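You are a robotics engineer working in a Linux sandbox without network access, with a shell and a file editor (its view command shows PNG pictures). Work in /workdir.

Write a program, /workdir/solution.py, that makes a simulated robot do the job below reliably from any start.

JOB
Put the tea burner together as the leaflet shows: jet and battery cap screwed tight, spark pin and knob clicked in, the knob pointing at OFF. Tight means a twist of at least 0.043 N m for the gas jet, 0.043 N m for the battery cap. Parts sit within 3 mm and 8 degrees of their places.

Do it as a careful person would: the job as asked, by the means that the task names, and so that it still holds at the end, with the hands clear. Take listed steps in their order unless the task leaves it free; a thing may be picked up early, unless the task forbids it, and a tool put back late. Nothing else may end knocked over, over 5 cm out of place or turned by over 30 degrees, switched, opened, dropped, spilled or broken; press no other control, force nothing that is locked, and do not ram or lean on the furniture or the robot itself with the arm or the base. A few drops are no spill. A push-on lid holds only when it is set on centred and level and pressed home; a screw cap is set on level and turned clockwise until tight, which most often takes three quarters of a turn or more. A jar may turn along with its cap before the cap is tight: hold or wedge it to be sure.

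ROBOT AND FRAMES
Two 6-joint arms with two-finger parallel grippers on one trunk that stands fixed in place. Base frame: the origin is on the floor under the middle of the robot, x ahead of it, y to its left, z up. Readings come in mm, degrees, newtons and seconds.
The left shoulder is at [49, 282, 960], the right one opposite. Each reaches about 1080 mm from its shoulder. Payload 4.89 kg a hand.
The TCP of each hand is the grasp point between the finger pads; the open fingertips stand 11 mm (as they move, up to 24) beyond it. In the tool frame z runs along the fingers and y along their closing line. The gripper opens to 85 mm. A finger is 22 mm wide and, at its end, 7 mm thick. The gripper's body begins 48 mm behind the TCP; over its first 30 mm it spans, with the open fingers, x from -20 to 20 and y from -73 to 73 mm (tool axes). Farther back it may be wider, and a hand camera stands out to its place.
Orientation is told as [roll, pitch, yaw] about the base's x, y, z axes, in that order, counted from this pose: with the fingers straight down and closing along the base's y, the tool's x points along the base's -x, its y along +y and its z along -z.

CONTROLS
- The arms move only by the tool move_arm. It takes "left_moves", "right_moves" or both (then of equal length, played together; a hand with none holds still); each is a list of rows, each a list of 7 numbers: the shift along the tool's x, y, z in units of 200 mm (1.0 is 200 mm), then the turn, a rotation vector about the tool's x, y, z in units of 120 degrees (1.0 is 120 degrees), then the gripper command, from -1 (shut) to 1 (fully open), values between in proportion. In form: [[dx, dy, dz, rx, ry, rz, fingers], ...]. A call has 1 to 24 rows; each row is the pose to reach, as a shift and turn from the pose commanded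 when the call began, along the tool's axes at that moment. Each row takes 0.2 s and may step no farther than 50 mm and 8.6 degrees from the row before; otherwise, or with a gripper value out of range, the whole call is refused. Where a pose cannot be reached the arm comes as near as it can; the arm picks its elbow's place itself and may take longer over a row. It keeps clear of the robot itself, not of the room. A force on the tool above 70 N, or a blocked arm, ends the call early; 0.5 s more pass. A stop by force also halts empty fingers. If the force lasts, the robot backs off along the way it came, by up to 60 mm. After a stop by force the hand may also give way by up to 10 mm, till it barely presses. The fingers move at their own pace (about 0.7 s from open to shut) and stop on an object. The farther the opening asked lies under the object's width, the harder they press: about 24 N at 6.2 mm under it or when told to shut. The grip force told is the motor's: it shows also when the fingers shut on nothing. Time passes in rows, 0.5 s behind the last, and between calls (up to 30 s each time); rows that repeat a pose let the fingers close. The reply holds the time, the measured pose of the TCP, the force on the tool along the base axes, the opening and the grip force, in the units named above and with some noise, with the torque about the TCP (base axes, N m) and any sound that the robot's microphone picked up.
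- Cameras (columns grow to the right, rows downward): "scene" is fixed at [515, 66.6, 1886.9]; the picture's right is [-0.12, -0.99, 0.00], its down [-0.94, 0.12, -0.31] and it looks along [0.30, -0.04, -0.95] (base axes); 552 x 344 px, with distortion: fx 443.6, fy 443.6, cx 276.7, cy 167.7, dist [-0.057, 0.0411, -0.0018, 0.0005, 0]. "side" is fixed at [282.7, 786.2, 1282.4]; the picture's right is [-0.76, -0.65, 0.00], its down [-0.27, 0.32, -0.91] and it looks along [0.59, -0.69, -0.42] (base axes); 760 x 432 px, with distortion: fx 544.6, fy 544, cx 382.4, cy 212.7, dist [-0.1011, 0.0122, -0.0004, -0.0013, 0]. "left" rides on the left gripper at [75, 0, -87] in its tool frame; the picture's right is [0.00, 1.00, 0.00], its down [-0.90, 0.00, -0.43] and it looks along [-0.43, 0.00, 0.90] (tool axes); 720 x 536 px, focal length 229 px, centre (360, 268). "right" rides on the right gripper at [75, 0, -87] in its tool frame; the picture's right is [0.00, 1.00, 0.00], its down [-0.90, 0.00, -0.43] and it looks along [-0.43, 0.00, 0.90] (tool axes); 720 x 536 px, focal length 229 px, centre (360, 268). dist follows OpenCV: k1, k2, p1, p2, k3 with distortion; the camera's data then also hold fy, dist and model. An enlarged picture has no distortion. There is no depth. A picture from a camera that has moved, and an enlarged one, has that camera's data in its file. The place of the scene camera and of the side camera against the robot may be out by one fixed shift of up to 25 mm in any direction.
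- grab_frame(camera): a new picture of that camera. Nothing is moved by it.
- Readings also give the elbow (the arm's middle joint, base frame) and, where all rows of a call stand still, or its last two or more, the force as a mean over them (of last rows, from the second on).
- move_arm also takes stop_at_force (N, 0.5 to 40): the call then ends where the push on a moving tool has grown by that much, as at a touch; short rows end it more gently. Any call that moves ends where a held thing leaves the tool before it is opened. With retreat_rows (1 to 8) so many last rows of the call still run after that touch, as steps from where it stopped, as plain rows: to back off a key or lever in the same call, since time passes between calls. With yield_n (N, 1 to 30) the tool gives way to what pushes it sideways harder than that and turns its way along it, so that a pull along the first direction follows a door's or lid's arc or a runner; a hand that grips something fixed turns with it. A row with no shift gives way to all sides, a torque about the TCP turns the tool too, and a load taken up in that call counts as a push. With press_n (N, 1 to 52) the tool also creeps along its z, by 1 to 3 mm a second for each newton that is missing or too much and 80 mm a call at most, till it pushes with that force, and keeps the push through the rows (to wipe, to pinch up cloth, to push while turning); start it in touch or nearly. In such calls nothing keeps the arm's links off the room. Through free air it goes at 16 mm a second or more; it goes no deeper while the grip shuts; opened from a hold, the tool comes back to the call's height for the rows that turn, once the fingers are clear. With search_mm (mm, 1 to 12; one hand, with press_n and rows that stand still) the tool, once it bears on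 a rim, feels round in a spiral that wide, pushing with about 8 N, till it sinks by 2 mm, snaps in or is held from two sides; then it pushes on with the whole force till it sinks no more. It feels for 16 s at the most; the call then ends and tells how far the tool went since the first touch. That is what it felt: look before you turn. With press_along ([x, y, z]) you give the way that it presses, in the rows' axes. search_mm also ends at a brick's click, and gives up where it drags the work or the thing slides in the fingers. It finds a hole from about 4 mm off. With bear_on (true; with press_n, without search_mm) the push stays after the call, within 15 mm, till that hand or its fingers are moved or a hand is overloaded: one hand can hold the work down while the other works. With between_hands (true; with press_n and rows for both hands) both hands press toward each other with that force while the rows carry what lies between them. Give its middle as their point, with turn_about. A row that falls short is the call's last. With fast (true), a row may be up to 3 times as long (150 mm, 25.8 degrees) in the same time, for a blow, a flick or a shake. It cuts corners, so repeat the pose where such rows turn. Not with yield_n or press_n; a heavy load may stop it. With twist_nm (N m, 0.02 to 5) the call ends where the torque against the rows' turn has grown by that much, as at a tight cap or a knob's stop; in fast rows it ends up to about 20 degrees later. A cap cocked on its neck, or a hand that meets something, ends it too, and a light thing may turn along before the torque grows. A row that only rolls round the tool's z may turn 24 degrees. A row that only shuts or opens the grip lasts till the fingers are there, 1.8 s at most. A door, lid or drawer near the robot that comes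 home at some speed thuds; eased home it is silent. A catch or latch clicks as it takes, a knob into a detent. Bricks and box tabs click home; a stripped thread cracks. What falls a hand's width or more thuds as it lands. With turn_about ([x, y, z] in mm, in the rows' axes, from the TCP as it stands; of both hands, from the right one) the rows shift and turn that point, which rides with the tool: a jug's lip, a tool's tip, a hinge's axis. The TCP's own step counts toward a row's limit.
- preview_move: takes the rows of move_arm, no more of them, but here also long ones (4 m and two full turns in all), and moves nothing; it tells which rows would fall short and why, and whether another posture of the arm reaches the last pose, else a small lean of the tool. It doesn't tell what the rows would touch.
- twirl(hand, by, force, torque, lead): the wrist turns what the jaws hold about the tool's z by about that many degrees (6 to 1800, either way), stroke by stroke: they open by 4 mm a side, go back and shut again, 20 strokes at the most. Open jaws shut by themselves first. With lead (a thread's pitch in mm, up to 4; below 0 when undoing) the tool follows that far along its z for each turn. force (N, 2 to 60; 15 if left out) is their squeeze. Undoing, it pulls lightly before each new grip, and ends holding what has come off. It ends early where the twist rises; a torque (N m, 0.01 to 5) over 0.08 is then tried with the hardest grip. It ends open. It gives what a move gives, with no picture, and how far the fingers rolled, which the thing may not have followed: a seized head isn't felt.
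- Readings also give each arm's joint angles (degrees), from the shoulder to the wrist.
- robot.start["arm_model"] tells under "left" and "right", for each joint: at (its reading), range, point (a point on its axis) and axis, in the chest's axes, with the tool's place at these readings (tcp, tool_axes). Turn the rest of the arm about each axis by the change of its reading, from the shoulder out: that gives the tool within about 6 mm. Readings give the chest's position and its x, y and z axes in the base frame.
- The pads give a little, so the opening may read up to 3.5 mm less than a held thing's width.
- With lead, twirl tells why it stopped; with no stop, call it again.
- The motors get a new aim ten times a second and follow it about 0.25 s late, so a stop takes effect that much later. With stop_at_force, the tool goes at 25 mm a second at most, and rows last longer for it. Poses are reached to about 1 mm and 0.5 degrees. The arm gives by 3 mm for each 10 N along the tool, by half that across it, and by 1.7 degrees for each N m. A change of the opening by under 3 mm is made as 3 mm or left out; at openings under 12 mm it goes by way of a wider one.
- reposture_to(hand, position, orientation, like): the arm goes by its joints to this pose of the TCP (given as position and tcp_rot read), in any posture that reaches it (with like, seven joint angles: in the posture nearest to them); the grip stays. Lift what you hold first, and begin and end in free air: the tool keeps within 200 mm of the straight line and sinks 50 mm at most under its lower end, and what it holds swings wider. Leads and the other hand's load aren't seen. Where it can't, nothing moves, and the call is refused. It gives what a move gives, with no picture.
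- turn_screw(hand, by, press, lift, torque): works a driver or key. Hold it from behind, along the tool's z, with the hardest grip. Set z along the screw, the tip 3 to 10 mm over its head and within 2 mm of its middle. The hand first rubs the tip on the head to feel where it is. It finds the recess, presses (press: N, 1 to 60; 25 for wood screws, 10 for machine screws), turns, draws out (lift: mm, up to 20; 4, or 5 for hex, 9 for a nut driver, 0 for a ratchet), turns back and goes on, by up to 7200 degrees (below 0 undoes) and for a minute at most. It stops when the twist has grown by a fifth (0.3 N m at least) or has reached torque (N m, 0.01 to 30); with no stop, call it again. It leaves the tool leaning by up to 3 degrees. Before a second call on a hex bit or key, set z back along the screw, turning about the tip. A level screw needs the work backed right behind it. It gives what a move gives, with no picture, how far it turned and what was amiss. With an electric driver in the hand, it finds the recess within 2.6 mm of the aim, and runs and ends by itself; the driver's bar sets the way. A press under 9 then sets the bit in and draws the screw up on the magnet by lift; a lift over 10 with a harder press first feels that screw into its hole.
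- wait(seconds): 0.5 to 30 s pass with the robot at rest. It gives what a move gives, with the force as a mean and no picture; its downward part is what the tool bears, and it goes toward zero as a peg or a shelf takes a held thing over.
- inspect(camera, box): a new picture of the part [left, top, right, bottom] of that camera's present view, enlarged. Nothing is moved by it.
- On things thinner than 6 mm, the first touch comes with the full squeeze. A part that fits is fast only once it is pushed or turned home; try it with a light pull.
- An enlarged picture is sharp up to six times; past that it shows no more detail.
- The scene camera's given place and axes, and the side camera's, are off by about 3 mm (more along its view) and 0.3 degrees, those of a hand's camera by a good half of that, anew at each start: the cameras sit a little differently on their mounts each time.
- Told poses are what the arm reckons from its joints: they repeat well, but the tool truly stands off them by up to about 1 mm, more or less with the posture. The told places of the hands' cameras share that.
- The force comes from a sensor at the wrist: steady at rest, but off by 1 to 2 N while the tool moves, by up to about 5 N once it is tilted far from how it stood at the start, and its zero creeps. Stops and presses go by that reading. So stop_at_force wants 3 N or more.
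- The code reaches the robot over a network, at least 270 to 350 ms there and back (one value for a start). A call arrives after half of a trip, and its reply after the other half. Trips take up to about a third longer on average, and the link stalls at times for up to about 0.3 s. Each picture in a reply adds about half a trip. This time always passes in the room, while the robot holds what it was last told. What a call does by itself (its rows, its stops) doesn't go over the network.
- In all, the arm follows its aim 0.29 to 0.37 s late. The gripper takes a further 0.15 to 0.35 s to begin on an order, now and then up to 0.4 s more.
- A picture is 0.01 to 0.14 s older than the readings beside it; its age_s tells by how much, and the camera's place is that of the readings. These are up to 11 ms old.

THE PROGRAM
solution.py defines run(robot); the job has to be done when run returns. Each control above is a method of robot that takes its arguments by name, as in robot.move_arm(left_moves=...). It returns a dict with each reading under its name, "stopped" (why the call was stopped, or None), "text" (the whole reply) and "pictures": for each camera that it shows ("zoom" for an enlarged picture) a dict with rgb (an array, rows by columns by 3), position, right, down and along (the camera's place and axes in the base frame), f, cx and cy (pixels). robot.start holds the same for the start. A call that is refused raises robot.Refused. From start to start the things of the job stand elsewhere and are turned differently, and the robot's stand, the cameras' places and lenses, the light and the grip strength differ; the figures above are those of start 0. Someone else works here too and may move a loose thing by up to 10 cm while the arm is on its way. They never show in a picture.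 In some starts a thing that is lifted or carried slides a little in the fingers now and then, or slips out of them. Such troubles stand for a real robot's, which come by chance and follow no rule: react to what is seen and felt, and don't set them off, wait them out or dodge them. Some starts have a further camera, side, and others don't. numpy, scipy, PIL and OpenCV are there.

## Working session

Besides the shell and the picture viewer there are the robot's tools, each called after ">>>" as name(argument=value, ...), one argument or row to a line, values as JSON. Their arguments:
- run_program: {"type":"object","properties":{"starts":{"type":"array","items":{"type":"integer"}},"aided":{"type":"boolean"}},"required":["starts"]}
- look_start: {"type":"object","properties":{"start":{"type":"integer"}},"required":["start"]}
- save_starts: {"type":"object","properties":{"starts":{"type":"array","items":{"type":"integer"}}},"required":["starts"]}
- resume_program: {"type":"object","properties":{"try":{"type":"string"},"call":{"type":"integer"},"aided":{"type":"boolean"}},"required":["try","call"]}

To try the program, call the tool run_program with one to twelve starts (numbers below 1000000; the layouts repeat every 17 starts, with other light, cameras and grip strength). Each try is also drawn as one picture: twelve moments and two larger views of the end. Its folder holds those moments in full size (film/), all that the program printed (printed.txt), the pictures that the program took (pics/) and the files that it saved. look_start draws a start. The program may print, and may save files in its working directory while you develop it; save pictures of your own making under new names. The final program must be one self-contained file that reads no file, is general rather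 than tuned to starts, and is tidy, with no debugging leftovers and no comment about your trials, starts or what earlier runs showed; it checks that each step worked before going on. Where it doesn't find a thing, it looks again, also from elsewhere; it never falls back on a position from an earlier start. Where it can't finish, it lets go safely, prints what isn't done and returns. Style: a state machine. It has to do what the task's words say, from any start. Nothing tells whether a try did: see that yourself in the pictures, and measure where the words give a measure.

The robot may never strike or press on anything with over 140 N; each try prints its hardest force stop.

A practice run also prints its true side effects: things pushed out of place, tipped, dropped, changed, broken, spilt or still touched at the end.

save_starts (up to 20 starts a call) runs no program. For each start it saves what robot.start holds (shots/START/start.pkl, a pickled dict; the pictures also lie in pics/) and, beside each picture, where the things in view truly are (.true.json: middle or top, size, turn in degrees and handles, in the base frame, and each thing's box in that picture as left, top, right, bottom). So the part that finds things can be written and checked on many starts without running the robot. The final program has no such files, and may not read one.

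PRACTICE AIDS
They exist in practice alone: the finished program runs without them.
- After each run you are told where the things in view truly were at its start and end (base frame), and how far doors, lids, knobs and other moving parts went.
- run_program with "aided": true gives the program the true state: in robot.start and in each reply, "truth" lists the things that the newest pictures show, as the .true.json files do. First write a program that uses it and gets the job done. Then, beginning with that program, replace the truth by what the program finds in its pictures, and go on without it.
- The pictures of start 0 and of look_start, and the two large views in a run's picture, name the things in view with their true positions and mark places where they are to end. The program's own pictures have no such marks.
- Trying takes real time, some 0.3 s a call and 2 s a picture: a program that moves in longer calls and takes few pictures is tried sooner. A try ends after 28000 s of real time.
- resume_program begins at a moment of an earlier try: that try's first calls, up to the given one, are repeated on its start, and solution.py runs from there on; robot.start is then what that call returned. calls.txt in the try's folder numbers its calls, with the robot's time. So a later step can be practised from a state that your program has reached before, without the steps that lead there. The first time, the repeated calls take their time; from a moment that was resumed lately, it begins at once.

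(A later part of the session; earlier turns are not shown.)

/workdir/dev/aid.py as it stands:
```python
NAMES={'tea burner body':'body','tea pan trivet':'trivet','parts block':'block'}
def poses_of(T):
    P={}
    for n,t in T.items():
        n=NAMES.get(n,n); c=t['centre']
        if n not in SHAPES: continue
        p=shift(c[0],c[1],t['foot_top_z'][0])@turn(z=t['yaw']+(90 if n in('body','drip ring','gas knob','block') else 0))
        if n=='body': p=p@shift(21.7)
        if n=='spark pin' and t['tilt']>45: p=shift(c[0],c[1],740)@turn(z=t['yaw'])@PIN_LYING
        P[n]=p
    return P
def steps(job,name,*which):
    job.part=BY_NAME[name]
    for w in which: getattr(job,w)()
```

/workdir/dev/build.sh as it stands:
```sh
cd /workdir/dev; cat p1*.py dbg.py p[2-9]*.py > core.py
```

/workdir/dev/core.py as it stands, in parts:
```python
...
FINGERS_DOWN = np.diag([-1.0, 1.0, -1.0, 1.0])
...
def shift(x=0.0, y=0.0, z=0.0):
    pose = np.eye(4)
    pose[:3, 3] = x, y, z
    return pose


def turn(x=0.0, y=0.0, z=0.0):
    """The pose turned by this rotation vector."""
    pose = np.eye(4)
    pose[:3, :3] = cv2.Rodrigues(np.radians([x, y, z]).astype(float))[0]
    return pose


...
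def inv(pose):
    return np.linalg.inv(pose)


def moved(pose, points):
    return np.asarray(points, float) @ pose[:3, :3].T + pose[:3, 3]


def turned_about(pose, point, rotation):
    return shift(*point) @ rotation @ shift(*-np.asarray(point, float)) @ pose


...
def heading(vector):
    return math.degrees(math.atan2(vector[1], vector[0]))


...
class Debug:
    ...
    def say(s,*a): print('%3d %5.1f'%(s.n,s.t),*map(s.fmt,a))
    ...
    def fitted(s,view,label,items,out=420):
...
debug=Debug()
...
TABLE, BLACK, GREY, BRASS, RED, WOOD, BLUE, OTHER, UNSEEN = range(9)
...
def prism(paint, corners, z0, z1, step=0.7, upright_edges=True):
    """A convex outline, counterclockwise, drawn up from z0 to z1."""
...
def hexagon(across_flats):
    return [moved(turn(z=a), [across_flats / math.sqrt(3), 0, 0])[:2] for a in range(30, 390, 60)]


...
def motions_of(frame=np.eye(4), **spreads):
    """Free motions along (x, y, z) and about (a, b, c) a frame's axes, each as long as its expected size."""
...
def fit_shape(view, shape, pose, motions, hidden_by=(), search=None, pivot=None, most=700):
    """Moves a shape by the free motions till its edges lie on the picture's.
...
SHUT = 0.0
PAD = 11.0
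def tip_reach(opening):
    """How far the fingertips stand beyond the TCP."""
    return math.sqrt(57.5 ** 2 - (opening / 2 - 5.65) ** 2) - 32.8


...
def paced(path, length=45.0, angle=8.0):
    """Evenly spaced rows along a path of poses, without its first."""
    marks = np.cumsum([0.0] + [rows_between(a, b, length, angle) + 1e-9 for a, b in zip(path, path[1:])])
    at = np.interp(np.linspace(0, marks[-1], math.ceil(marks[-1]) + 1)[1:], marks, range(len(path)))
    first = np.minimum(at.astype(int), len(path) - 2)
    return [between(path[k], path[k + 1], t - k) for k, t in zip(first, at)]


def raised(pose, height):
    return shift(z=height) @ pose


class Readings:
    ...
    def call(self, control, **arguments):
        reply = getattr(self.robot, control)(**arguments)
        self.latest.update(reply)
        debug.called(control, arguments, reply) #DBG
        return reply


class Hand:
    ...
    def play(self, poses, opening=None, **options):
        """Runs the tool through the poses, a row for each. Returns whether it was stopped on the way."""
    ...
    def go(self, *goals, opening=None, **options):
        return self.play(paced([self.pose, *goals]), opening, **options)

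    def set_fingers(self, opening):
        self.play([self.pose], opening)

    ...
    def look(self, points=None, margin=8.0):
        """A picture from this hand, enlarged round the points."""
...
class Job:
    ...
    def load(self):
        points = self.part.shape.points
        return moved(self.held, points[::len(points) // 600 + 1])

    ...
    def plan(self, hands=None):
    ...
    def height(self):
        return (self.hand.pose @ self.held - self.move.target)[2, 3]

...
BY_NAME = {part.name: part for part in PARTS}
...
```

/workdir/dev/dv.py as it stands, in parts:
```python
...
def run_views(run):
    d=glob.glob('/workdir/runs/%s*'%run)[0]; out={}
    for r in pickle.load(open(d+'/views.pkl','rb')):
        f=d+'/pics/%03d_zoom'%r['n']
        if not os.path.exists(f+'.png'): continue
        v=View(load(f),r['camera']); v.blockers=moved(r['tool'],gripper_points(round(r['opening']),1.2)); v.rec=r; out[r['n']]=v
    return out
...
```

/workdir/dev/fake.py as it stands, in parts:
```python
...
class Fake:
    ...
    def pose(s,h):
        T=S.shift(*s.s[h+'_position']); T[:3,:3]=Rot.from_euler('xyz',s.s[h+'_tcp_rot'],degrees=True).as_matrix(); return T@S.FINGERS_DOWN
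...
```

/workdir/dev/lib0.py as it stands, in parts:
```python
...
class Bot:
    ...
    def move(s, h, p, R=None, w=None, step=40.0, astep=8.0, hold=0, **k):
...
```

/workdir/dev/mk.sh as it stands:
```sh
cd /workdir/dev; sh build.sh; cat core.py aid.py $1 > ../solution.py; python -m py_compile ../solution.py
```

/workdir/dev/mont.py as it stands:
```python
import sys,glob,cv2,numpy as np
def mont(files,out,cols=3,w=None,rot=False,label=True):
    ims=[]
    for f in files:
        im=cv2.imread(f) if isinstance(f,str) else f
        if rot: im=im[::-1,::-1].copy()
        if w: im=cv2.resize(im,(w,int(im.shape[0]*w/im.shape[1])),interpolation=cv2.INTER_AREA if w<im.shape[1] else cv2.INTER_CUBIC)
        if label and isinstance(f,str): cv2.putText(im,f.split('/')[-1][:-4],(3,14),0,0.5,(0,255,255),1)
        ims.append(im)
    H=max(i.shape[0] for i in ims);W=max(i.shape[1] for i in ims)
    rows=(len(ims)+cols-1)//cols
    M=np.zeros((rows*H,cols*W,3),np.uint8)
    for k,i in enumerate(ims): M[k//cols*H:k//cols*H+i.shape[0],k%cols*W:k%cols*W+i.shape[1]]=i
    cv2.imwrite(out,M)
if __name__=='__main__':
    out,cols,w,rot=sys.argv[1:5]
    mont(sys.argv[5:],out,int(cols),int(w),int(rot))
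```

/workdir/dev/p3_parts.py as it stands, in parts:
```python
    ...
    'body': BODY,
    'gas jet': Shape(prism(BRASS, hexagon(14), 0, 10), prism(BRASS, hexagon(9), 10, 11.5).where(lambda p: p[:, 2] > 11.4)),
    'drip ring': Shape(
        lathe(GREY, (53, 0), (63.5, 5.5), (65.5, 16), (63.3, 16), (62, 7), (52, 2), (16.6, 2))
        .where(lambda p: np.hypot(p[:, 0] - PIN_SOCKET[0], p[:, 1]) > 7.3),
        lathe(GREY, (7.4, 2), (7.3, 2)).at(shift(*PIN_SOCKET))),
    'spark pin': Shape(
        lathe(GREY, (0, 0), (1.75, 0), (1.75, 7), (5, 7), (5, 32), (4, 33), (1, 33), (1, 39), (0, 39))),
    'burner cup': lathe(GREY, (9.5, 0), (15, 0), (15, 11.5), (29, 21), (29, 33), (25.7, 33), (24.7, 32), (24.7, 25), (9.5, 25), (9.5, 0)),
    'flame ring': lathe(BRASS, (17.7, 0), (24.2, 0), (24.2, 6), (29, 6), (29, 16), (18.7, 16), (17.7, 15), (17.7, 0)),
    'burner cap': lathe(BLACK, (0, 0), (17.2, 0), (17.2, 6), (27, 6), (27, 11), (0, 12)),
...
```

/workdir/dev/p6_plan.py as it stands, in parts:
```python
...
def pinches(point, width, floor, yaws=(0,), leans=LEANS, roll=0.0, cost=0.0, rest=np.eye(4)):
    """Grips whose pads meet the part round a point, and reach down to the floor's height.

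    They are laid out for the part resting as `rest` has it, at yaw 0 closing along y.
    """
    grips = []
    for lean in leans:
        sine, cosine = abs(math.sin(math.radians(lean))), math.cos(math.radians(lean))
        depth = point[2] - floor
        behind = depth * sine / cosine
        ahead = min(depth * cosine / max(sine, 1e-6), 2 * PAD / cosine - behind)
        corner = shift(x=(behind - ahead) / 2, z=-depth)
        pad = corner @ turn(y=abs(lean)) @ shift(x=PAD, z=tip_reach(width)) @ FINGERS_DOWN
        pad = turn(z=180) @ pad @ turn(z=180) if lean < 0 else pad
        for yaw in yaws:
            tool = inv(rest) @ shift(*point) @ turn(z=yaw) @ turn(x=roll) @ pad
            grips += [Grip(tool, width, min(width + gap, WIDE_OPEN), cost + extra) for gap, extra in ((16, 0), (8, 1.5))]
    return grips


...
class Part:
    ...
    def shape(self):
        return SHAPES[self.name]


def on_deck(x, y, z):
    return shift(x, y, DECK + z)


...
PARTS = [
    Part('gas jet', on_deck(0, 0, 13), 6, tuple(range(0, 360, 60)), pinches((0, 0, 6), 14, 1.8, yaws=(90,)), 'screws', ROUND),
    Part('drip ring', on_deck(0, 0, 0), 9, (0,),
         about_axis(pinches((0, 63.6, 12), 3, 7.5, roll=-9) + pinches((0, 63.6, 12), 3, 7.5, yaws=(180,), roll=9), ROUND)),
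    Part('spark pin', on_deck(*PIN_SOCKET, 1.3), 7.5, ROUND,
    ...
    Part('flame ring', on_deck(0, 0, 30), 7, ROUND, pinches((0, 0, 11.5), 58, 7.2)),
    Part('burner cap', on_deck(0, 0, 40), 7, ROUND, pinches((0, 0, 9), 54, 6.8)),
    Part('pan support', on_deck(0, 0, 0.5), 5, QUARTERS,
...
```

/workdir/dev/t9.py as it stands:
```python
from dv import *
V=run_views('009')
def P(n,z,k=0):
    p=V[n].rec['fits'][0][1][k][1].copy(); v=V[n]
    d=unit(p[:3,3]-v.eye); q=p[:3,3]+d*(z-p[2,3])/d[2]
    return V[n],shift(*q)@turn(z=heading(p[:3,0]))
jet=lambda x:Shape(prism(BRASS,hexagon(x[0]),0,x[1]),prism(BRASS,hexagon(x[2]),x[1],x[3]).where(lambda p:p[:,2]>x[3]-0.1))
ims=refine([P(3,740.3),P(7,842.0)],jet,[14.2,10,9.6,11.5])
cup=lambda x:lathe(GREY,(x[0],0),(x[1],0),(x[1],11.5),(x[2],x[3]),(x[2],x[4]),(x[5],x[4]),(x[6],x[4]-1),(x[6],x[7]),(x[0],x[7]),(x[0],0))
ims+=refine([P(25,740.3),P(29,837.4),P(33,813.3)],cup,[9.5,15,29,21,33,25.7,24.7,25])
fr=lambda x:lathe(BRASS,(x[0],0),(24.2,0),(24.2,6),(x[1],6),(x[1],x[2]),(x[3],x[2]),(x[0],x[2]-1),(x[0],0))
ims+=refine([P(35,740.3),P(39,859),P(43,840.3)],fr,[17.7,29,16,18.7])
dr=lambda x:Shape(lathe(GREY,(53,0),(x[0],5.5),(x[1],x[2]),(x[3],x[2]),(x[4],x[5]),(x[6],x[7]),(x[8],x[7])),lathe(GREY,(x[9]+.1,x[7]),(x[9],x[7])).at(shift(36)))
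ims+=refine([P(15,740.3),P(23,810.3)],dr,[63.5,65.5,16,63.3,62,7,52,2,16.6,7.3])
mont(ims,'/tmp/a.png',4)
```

View /tmp/a.png

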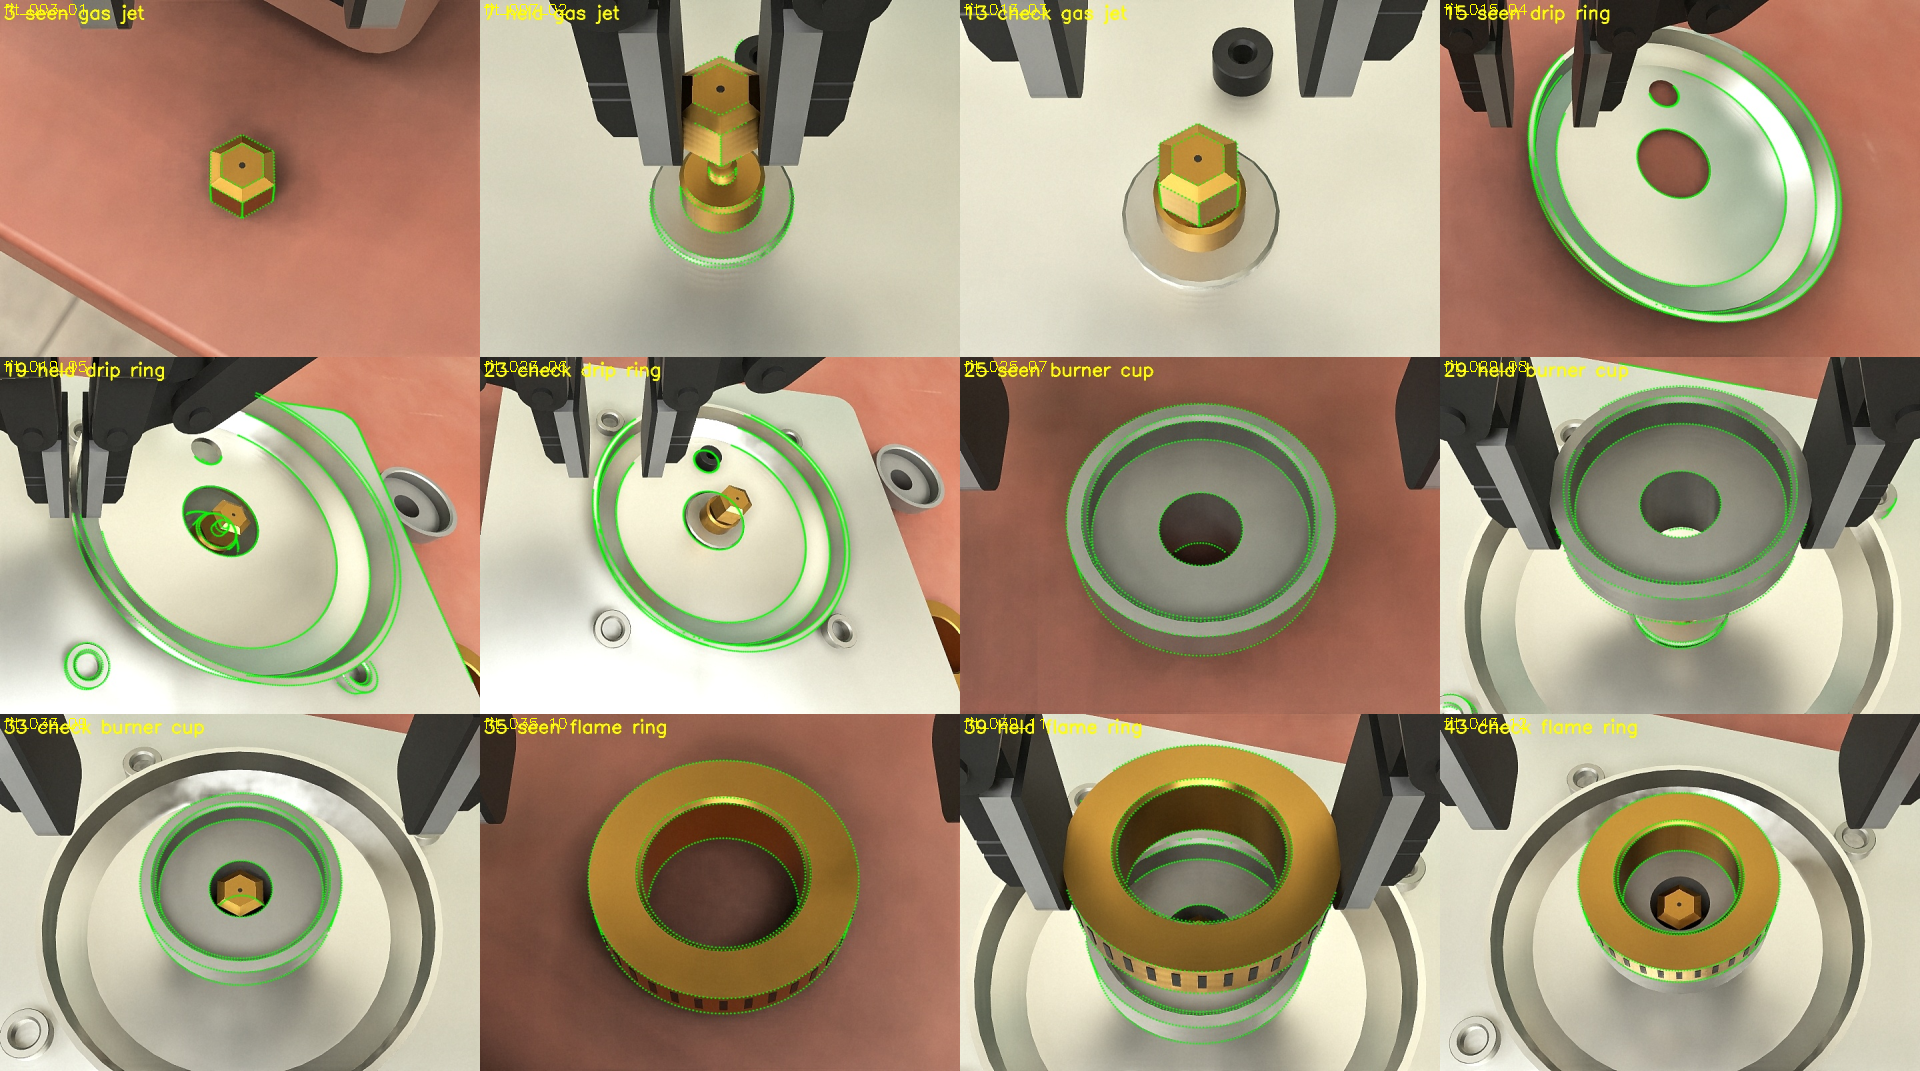

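```bash
cd /workdir/dev; ls ../runs/009_start1/pics | grep png | tr '\n' ' '; python - <<'EOF'
s=open('dv.py').read()
s=s.replace('''    for r in pickle.load(open(d+'/views.pkl','rb')):
        f=d+'/pics/%03d_zoom'%r['n']
        if not os.path.exists(f+'.png'): continue
''','''    recs=pickle.load(open(d+'/views.pkl','rb')); files=sorted(glob.glob(d+'/pics/*_zoom.png'))
    for r,f in zip(recs,files):
''')
open('dv.py','w').write(s)
EOF
python t9.py
```

```text
000_left.png 000_right.png 000_scene.png 000_side.png 003_zoom.png 009_zoom.png 012_zoom.png 017_zoom.png 020_zoom.png 025_zoom.png 030_zoom.png 032_zoom.png 038_zoom.png 043_zoom.png 045_zoom.png 051_zoom.png 056_zoom.png [14.18 10.15  9.59 11.71] [0.77 0.69]
    [648.2 -249.9 740.3] yaw -59.7 tilt 0.0
    [861.0 -162.2 842.0] yaw -77.4 tilt 0.0
[ 9.53 15.   29.04 21.83 32.85 25.99 24.97 24.89] [0.69 0.6  0.67]
    [919.7 -356.2 740.3] yaw -8.0 tilt 0.0
    [863.5 -162.0 837.4] yaw 11.4 tilt 0.0
    [862.8 -162.5 813.3] yaw 12.0 tilt 0.0
[17.94 29.04 16.14 18.98] [0.68 0.76 0.68]
    [796.7 -341.8 740.3] yaw -60.0 tilt 0.0
    [863.4 -162.7 859.0] yaw 11.9 tilt 0.0
    [862.7 -162.2 840.3] yaw 12.0 tilt 0.0
[63.48 65.65 16.08 63.26 61.36  8.14 52.46  2.46 16.81  7.17] [0.6  0.59]
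    [1029.4 -493.8 740.3] yaw 80.6 tilt 0.0
    [862.9 -161.9 810.3] yaw -3.3 tilt 0.0
```

```bash
cd /workdir/dev; python - <<'EOF'
s=open('p6_plan.py').read()
s=s.replace("corner = shift(x=(behind - ahead) / 2, z=-depth)","corner = shift(x=(ahead - behind) / 2, z=-depth)").replace("shift(x=PAD, z=tip_reach(width))","shift(x=-PAD, z=tip_reach(width))")
s=s.replace("pinches((0, 0, 6), 14, 1.8","pinches((0, 0, 6), 14.2, 1.8").replace("on_deck(0, 0, 13), 6,","on_deck(0, 0, 13), 5.5,").replace("12), 3, 7.5","12), 4.8, 7.5").replace("(0, 0, 9), 54, 6.8","(0, 0, 9), 54, 7.0")
open('p6_plan.py','w').write(s)
s=open('p3_parts.py').read()
s=s.replace("hexagon(14), 0, 10), prism(BRASS, hexagon(9), 10, 11.5)","hexagon(14.2), 0, 10), prism(BRASS, hexagon(9.6), 10, 11.5)")
s=s.replace("(63.3, 16), (62, 7), (52, 2), (16.6, 2))","(63.2, 16), (61.3, 8), (52.4, 2.4), (16.8, 2.4))").replace("(7.4, 2), (7.3, 2)","(7.3, 2.4), (7.2, 2.4)")
s=s.replace("(29, 21), (29, 33), (25.7, 33), (24.7, 32), (24.7, 25)","(29, 22), (29, 33), (26, 33), (25, 32), (25, 25)")
s=s.replace("(17.7, 0), (24.2, 0), (24.2, 6), (29, 6), (29, 16), (18.7, 16), (17.7, 15), (17.7, 0)","(18, 0), (24.4, 0), (24.4, 6), (29, 6), (29, 16), (19, 16), (18, 15), (18, 0)")
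open('p3_parts.py','w').write(s)
EOF
sed -i 's/^NAMES=.*/exec(open("\/workdir\/dev\/aid.py").read())/; /^def poses_of/,/^    return P/d' t8.py; python t8.py 0 3 14 | grep -v calib
cat > x2.py <<'EOF'
def run(robot):
    job=Job(robot)
    job.poses=poses_of({t['name']:t for t in robot.start['truth']})
    job.poses['gas jet']=shift(648,-249,740)@turn(z=60)
    R=job.hands[1]; call=job.readings.call
    part=job.part=BY_NAME['gas jet']
    part.grips=pinches((0,0,6),14.2,1.8,yaws=(90,),leans=(12,-12))
    job.plan([R])
    steps(job,'gas jet','approach','pick','carry','lower')
    axis=job.move.target[:3,3].copy()
    def arc(start,by,step,drop=0):
        n=math.ceil(abs(by)/step)
        return [raised(turned_about(start,axis,turn(z=-by*k/n)),-drop*k/n) for k in range(1,n+1)]
    home=raised(job.move.target,job.height()-0.5)@inv(job.held)
    for k in range(12):
        stopped=R.play(arc(home,120 if k==0 else 180,8,0.4),twist_nm=0.06)
        debug.say('STROKE',k,stopped,'height',job.height(),'off',(R.pose@job.held)[:2,3]-axis[:2],'yaw',heading(R.pose[:3,0]))
        call('wait',seconds=0.5)
        if stopped:
            for j in range(2):
                s2=R.play(arc(R.pose,16,2),twist_nm=0.08); call('wait',seconds=0.5)
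            if s2: break
        h=job.height()
        R.set_fingers(26)
        view=R.look(moved(job.move.target,part.shape.points[::50]),5)
        p=R.pose@job.held; p=shift(*axis[:2],p[2,3])@turn(z=heading(p[:3,0]))
        q,s=fit_shape(view,part.shape,p,motions_of(z=2,c=15),(),2); debug.say('JET',q,s,'expected',p); debug.fitted(view,'jet',[('gas jet',part.shape,q)])
        back=raised(turned_about(q@inv(job.held),axis,turn(z=180)),0)
        R.play(arc(q@inv(job.held),-180,20),fast=True)
        home=back
        R.set_fingers(SHUT)
    steps(job,'gas jet','release','check')
    # pose errors
    base=shift(700,-300,900)@FINGERS_DOWN
    R.go(base); cmd=np.eye(4)
    for d in [(0,0,0),(0,0,0),(1,0,0),(1,0,0),(-1,0,0),(0,1,0),(0,-1,0),(0,0,20),(0,0,0),(0,0,-20),(0,0,0),(30,0,0),(-30,0,0),(0,0,0)]:
        call('move_arm',right_moves=[[d[0]/200,d[1]/200,d[2]/200,0,0,0,-1]]); debug.say(d)
    # pad corner
    lean=lambda x,z:shift(x,-400,z)@turn(y=-45)@FINGERS_DOWN@shift(z=-tip_reach(0))
    R.go(lean(640,900)); R.go(lean(640,760)); R.play(paced([R.pose,lean(640,742)],1),stop_at_force=4)
    debug.say('corner',moved(R.pose,[11,0,tip_reach(0)]))
    R.go(lean(640,900))
EOF
sh mk.sh x2.py; python fake.py 1 | cut -c1-200 | tail -3
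```

```text
0 gas jet      4.0 ('left', 14.2, 30.2, 'tilt 12 spare  52 roll   -2', 'tilt 12 spare  44 roll    0') 0.2s
0 drip ring    0.7 ('right', 4.8, 20.8, 'tilt  9 spare 135 roll   -7', 'tilt  9 spare  37 roll  -66') 1.1s
0 spark pin    inf None 0.2s
0 burner cup   2.2 ('right', 58, 74, 'tilt 18 spare  62 roll    5', 'tilt 18 spare  25 roll   -9') 0.2s
0 flame ring   2.8 ('right', 58, 74, 'tilt 18 spare 171 roll  -48', 'tilt 18 spare  20 roll   -9') 0.3s
0 burner cap   3.1 ('right', 54, 70, 'tilt 18 spare 184 roll   -6', 'tilt 18 spare  15 roll   -9') 0.2s
0 pan support  4.0 ('left', 5, 21, 'tilt 12 spare  30 roll   56', 'tilt 12 spare 101 roll   33') 0.2s
0 trivet       0.6 ('left', 4.6, 20.6, 'tilt  6 spare 180 roll  -13', 'tilt  6 spare  31 roll  -16') 0.1s
0 knob collar  0.0 ('right', 48, 64, 'tilt  0 spare 268 roll    0', 'tilt  0 spare  92 roll    5') 0.5s
0 gas knob     0.4 ('left', 11.5, 27.5, 'tilt  0 spare  68 roll  -84', 'tilt  0 spare  78 roll  -21') 0.1s
0 battery      0.0 ('left', 14.2, 30.2, 'tilt  0 spare 216 roll   -2', 'tilt  0 spare 136 roll    1') 0.5s
0 battery cap  1.5 ('left', 30, 46, 'tilt  6 spare 113 roll   91', 'tilt  6 spare 165 roll    1') 0.4s
3 gas jet      4.1 ('left', 14.2, 30.2, 'tilt 12 spare  92 roll  -44', 'tilt 12 spare  43 roll    0') 0.2s
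3 drip ring    0.8 ('right', 4.8, 20.8, 'tilt 10 spare  95 roll   33', 'tilt 10 spare  31 roll   32') 0.9s
3 spark pin    inf None 0.2s
3 burner cup   0.7 ('left', 58, 74, 'tilt 12 spare  45 roll    2', 'tilt 12 spare  42 roll    0') 0.3s
3 flame ring   3.1 ('right', 58, 74, 'tilt 25 spare 313 roll   -3', 'tilt 25 spare  35 roll    6') 0.2s
3 burner cap   3.1 ('right', 54, 70, 'tilt 25 spare 224 roll   -6', 'tilt 25 spare  32 roll    6') 0.2s
3 pan support  3.2 ('left', 5, 21, 'tilt  0 spare  42 roll   43', 'tilt  0 spare  50 roll   32') 0.2s
3 trivet       0.6 ('left', 4.6, 20.6, 'tilt  6 spare 264 roll  -15', 'tilt  6 spare  31 roll  -15') 0.1s
3 knob collar  0.0 ('right', 48, 64, 'tilt  0 spare 207 roll   -5', 'tilt  0 spare  85 roll    5') 0.4s
3 gas knob     4.0 ('left', 11.5, 19.5, 'tilt  0 spare  22 roll  135', 'tilt  0 spare  79 roll  -21') 0.1s
3 battery      0.0 ('left', 14.2, 30.2, 'tilt  0 spare 227 roll    6', 'tilt  0 spare 136 roll    2') 0.5s
3 battery cap  1.0 ('left', 30, 46, 'tilt  0 spare 117 roll   54', 'tilt  0 spare 136 roll    2') 0.4s
14 gas jet      3.3 ('right', 14.2, 30.2, 'tilt  0 spare 297 roll  -25', 'tilt  0 spare  59 roll    6') 0.2s
14 drip ring    0.5 ('right', 4.8, 20.8, 'tilt  9 spare  32 roll   29', 'tilt  9 spare  83 roll    0') 0.9s
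14 spark pin    inf None 0.2s
14 burner cup   0.2 ('right', 58, 74, 'tilt  0 spare 166 roll   54', 'tilt  0 spare  58 roll    6') 0.3s
14 flame ring   0.0 ('right', 58, 74, 'tilt  0 spare 292 roll    4', 'tilt  0 spare  55 roll    6') 0.3s
14 burner cap   0.0 ('right', 54, 70, 'tilt  0 spare 157 roll    7', 'tilt  0 spare  53 roll    6') 0.3s
14 pan support  4.6 ('left', 5, 21, 'tilt 12 spare 148 roll   38', 'tilt 12 spare  24 roll   17') 0.2s
14 trivet       0.1 ('right', 4.6, 20.6, 'tilt  0 spare  62 roll   39', 'tilt  0 spare  75 roll    6') 0.2s
14 knob collar  0.0 ('right', 48, 64, 'tilt  0 spare 179 roll    6', 'tilt  0 spare 205 roll    3') 0.3s
14 gas knob     inf None 0.1s
14 battery      0.0 ('right', 14.2, 30.2, 'tilt  0 spare 187 roll   -6', 'tilt  0 spare 162 roll   -2') 0.5s
14 battery cap  1.3 ('left', 30, 46, 'tilt  6 spare  27 roll   52', 'tilt  6 spare  76 roll    0') 0.4s
124 187.7     move_ r 19 {'stop_at_force': 4} [622.7, -400.0, 759.3] [0.0, -45.0, 0.0] F [0.0, 0.0, 0.0] T [0.0, 0.0, 0.0] w 30.20 0.00 
124 187.7 corner [632.19, -400.0, 734.25]
125 189.4     move_ r 4  [622.7, -400.0, 917.3] [0.0, -45.0, 0.0] F [0.0, 0.0, 0.0] T [0.0, 0.0, 0.0] w 30.20 0.00 
```

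>>> run_program(
  starts=[1],
  aided=true,
)

```text
start 1: the program crashed; ended at 143 s after 71 calls; force stops 0; side effects: stove jet is still touched; picture: runs/010_start1/film.png
truly, at the start (base frame, mm): tea burner body middle [840.0, -161.0, 785.0], turned -93.0 degrees; drip ring middle [1028.0, -494.0, 748.0], turned -9.0 degrees; burner cup middle [919.0, -356.0, 756.0], turned -68.0 degrees; flame ring middle [797.0, -341.0, 748.0], turned -90.0 degrees; burner cap middle [759.0, -459.0, 746.0], turned -45.0 degrees; pan support middle [904.0, 171.0, 772.0], turned 169.0 degrees; tea pan trivet middle [701.0, 317.0, 750.0], turned 77.0 degrees; knob collar middle [695.0, -362.0, 744.0], turned 54.0 degrees; battery middle [622.0, 115.0, 765.0], turned -143.0 degrees; gas jet middle [648.0, -249.0, 746.0], turned 60.0 degrees; spark pin middle [743.0, -8.0, 745.0], turned 166.0 degrees; gas knob middle [960.0, 5.0, 753.0], turned 20.0 degrees; battery cap middle [820.0, 12.0, 752.0], turned -97.0 degrees; parts block middle [725.0, 30.0, 751.0], turned -90.0 degrees
truly, at the end (base frame, mm): tea burner body middle [840.0, -161.0, 785.0], turned -93.0 degrees; drip ring middle [1028.0, -494.0, 748.0], turned -9.0 degrees; burner cup middle [919.0, -356.0, 756.0], turned -68.0 degrees; flame ring middle [797.0, -341.0, 748.0], turned -90.0 degrees; burner cap middle [759.0, -459.0, 746.0], turned -45.0 degrees; pan support middle [904.0, 171.0, 772.0], turned 169.0 degrees; tea pan trivet middle [701.0, 317.0, 750.0], turned 77.0 degrees; knob collar middle [695.0, -362.0, 744.0], turned 54.0 degrees; battery middle [622.0, 115.0, 765.0], turned -143.0 degrees; gas jet middle [862.0, -162.0, 830.0], turned -54.0 degrees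; spark pin middle [743.0, -8.0, 745.0], turned 166.0 degrees; gas knob middle [960.0, 5.0, 753.0], turned 20.0 degrees; battery cap middle [820.0, 12.0, 752.0], turned -97.0 degrees; parts block middle [725.0, 30.0, 751.0], turned -90.0 degrees; leaflet middle [1170.0, -46.0, 873.0], turned -85.0 degrees
0.4, -13.6, 127.8] F [3.0, -0.4, 0.1] T [0.0, 0.14, 0.0] w 14.10 32.50 stopped in row 10 (right hand): the torque grew by the amount asked; the commanded pose is now the measured one
 60 125.9 STROKE 5 True height 0.50 off [-0.05, 0.25] yaw -52.20
 61 127.2     wait r 0 {'seconds': 0.5} [864.4, -164.1, 849.7] [0.5, -13.6, 128.1] F [1.3, -0.5, 0.4] T [0.03, 0.18, 0.01] w 14.10 32.60 
 62 129.8     move_ r 8 {'twist_nm': 0.08} [863.6, -164.7, 849.8] [0.4, -13.6, 112.3] F [0.6, -0.3, 0.6] T [0.07, 0.11, -0.01] w 14.10 32.80 
 63 131.0     wait r 0 {'seconds': 0.5} [863.6, -164.7, 849.8] [0.4, -13.6, 112.3] F [0.7, -0.5, 0.9] T [0.07, 0.12, -0.01] w 14.10 32.60 
 64 134.4     move_ r 8 {'twist_nm': 0.08} [863.0, -165.0, 849.7] [0.4, -13.6, 96.1] F [0.9, -0.2, 0.6] T [0.06, 0.15, 0.01] w 14.10 32.90 
 65 135.7     wait r 0 {'seconds': 0.5} [863.0, -165.0, 849.7] [0.4, -13.6, 96.1] F [0.9, 0.3, 0.6] T [-0.03, 0.15, 0.01] w 14.10 33.00 
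 66 137.3     move_ r 1  [863.0, -165.0, 849.7] [0.4, -13.6, 96.1] F [0.9, -0.1, 0.4] T [0.03, 0.13, 0.01] w 26.50 0.00 
 67 137.3 JET [862.7 -162.3 824.7 | yaw 6.4 tilt 0.0] 0.96 expected [862.7 -162.3 823.6 | yaw 6.3 tilt 0.0]
 68 139.7     move_ r 8 {'fast': True} [865.4, -160.8, 850.5] [0.9, -13.7, -176.2] F [0.3, -1.1, -0.5] T [0.15, 0.06, -0.06] w 26.50 0.10 
 69 140.9     move_ r 8 {'fast': True} [865.1, -160.1, 850.6] [1.0, -13.8, -176.3] F [0.4, -0.9, -0.3] T [0.13, 0.06, -0.07] w 26.50 0.00 
 70 142.5     move_ r 1  [865.3, -161.3, 850.5] [1.1, -13.8, -176.4] F [-0.1, -4.0, 0.1] T [0.09, 0.04, -0.05] w 16.00 32.30 
Traceback (most recent call last):
  File "solution.py", line 1052, in run
    stopped=R.play(arc(home,120 if k==0 else 180,8,0.4),twist_nm=0.06)
  File "solution.py", line 616, in play
    if self.readings.call('move_arm', **{f'{self.name}_moves': rows}, **options)['stopped']:
       ~~~~~~~~~~~~~~~~~~^^^^^^^^^^^^^^^^^^^^^^^^^^^^^^^^^^^^^^^^^^^^^^^^^^^^^^^
  File "solution.py", line 527, in call
    reply = getattr(self.robot, control)(**arguments)
Refused: row 1 steps farther than a row can; nothing moved
```

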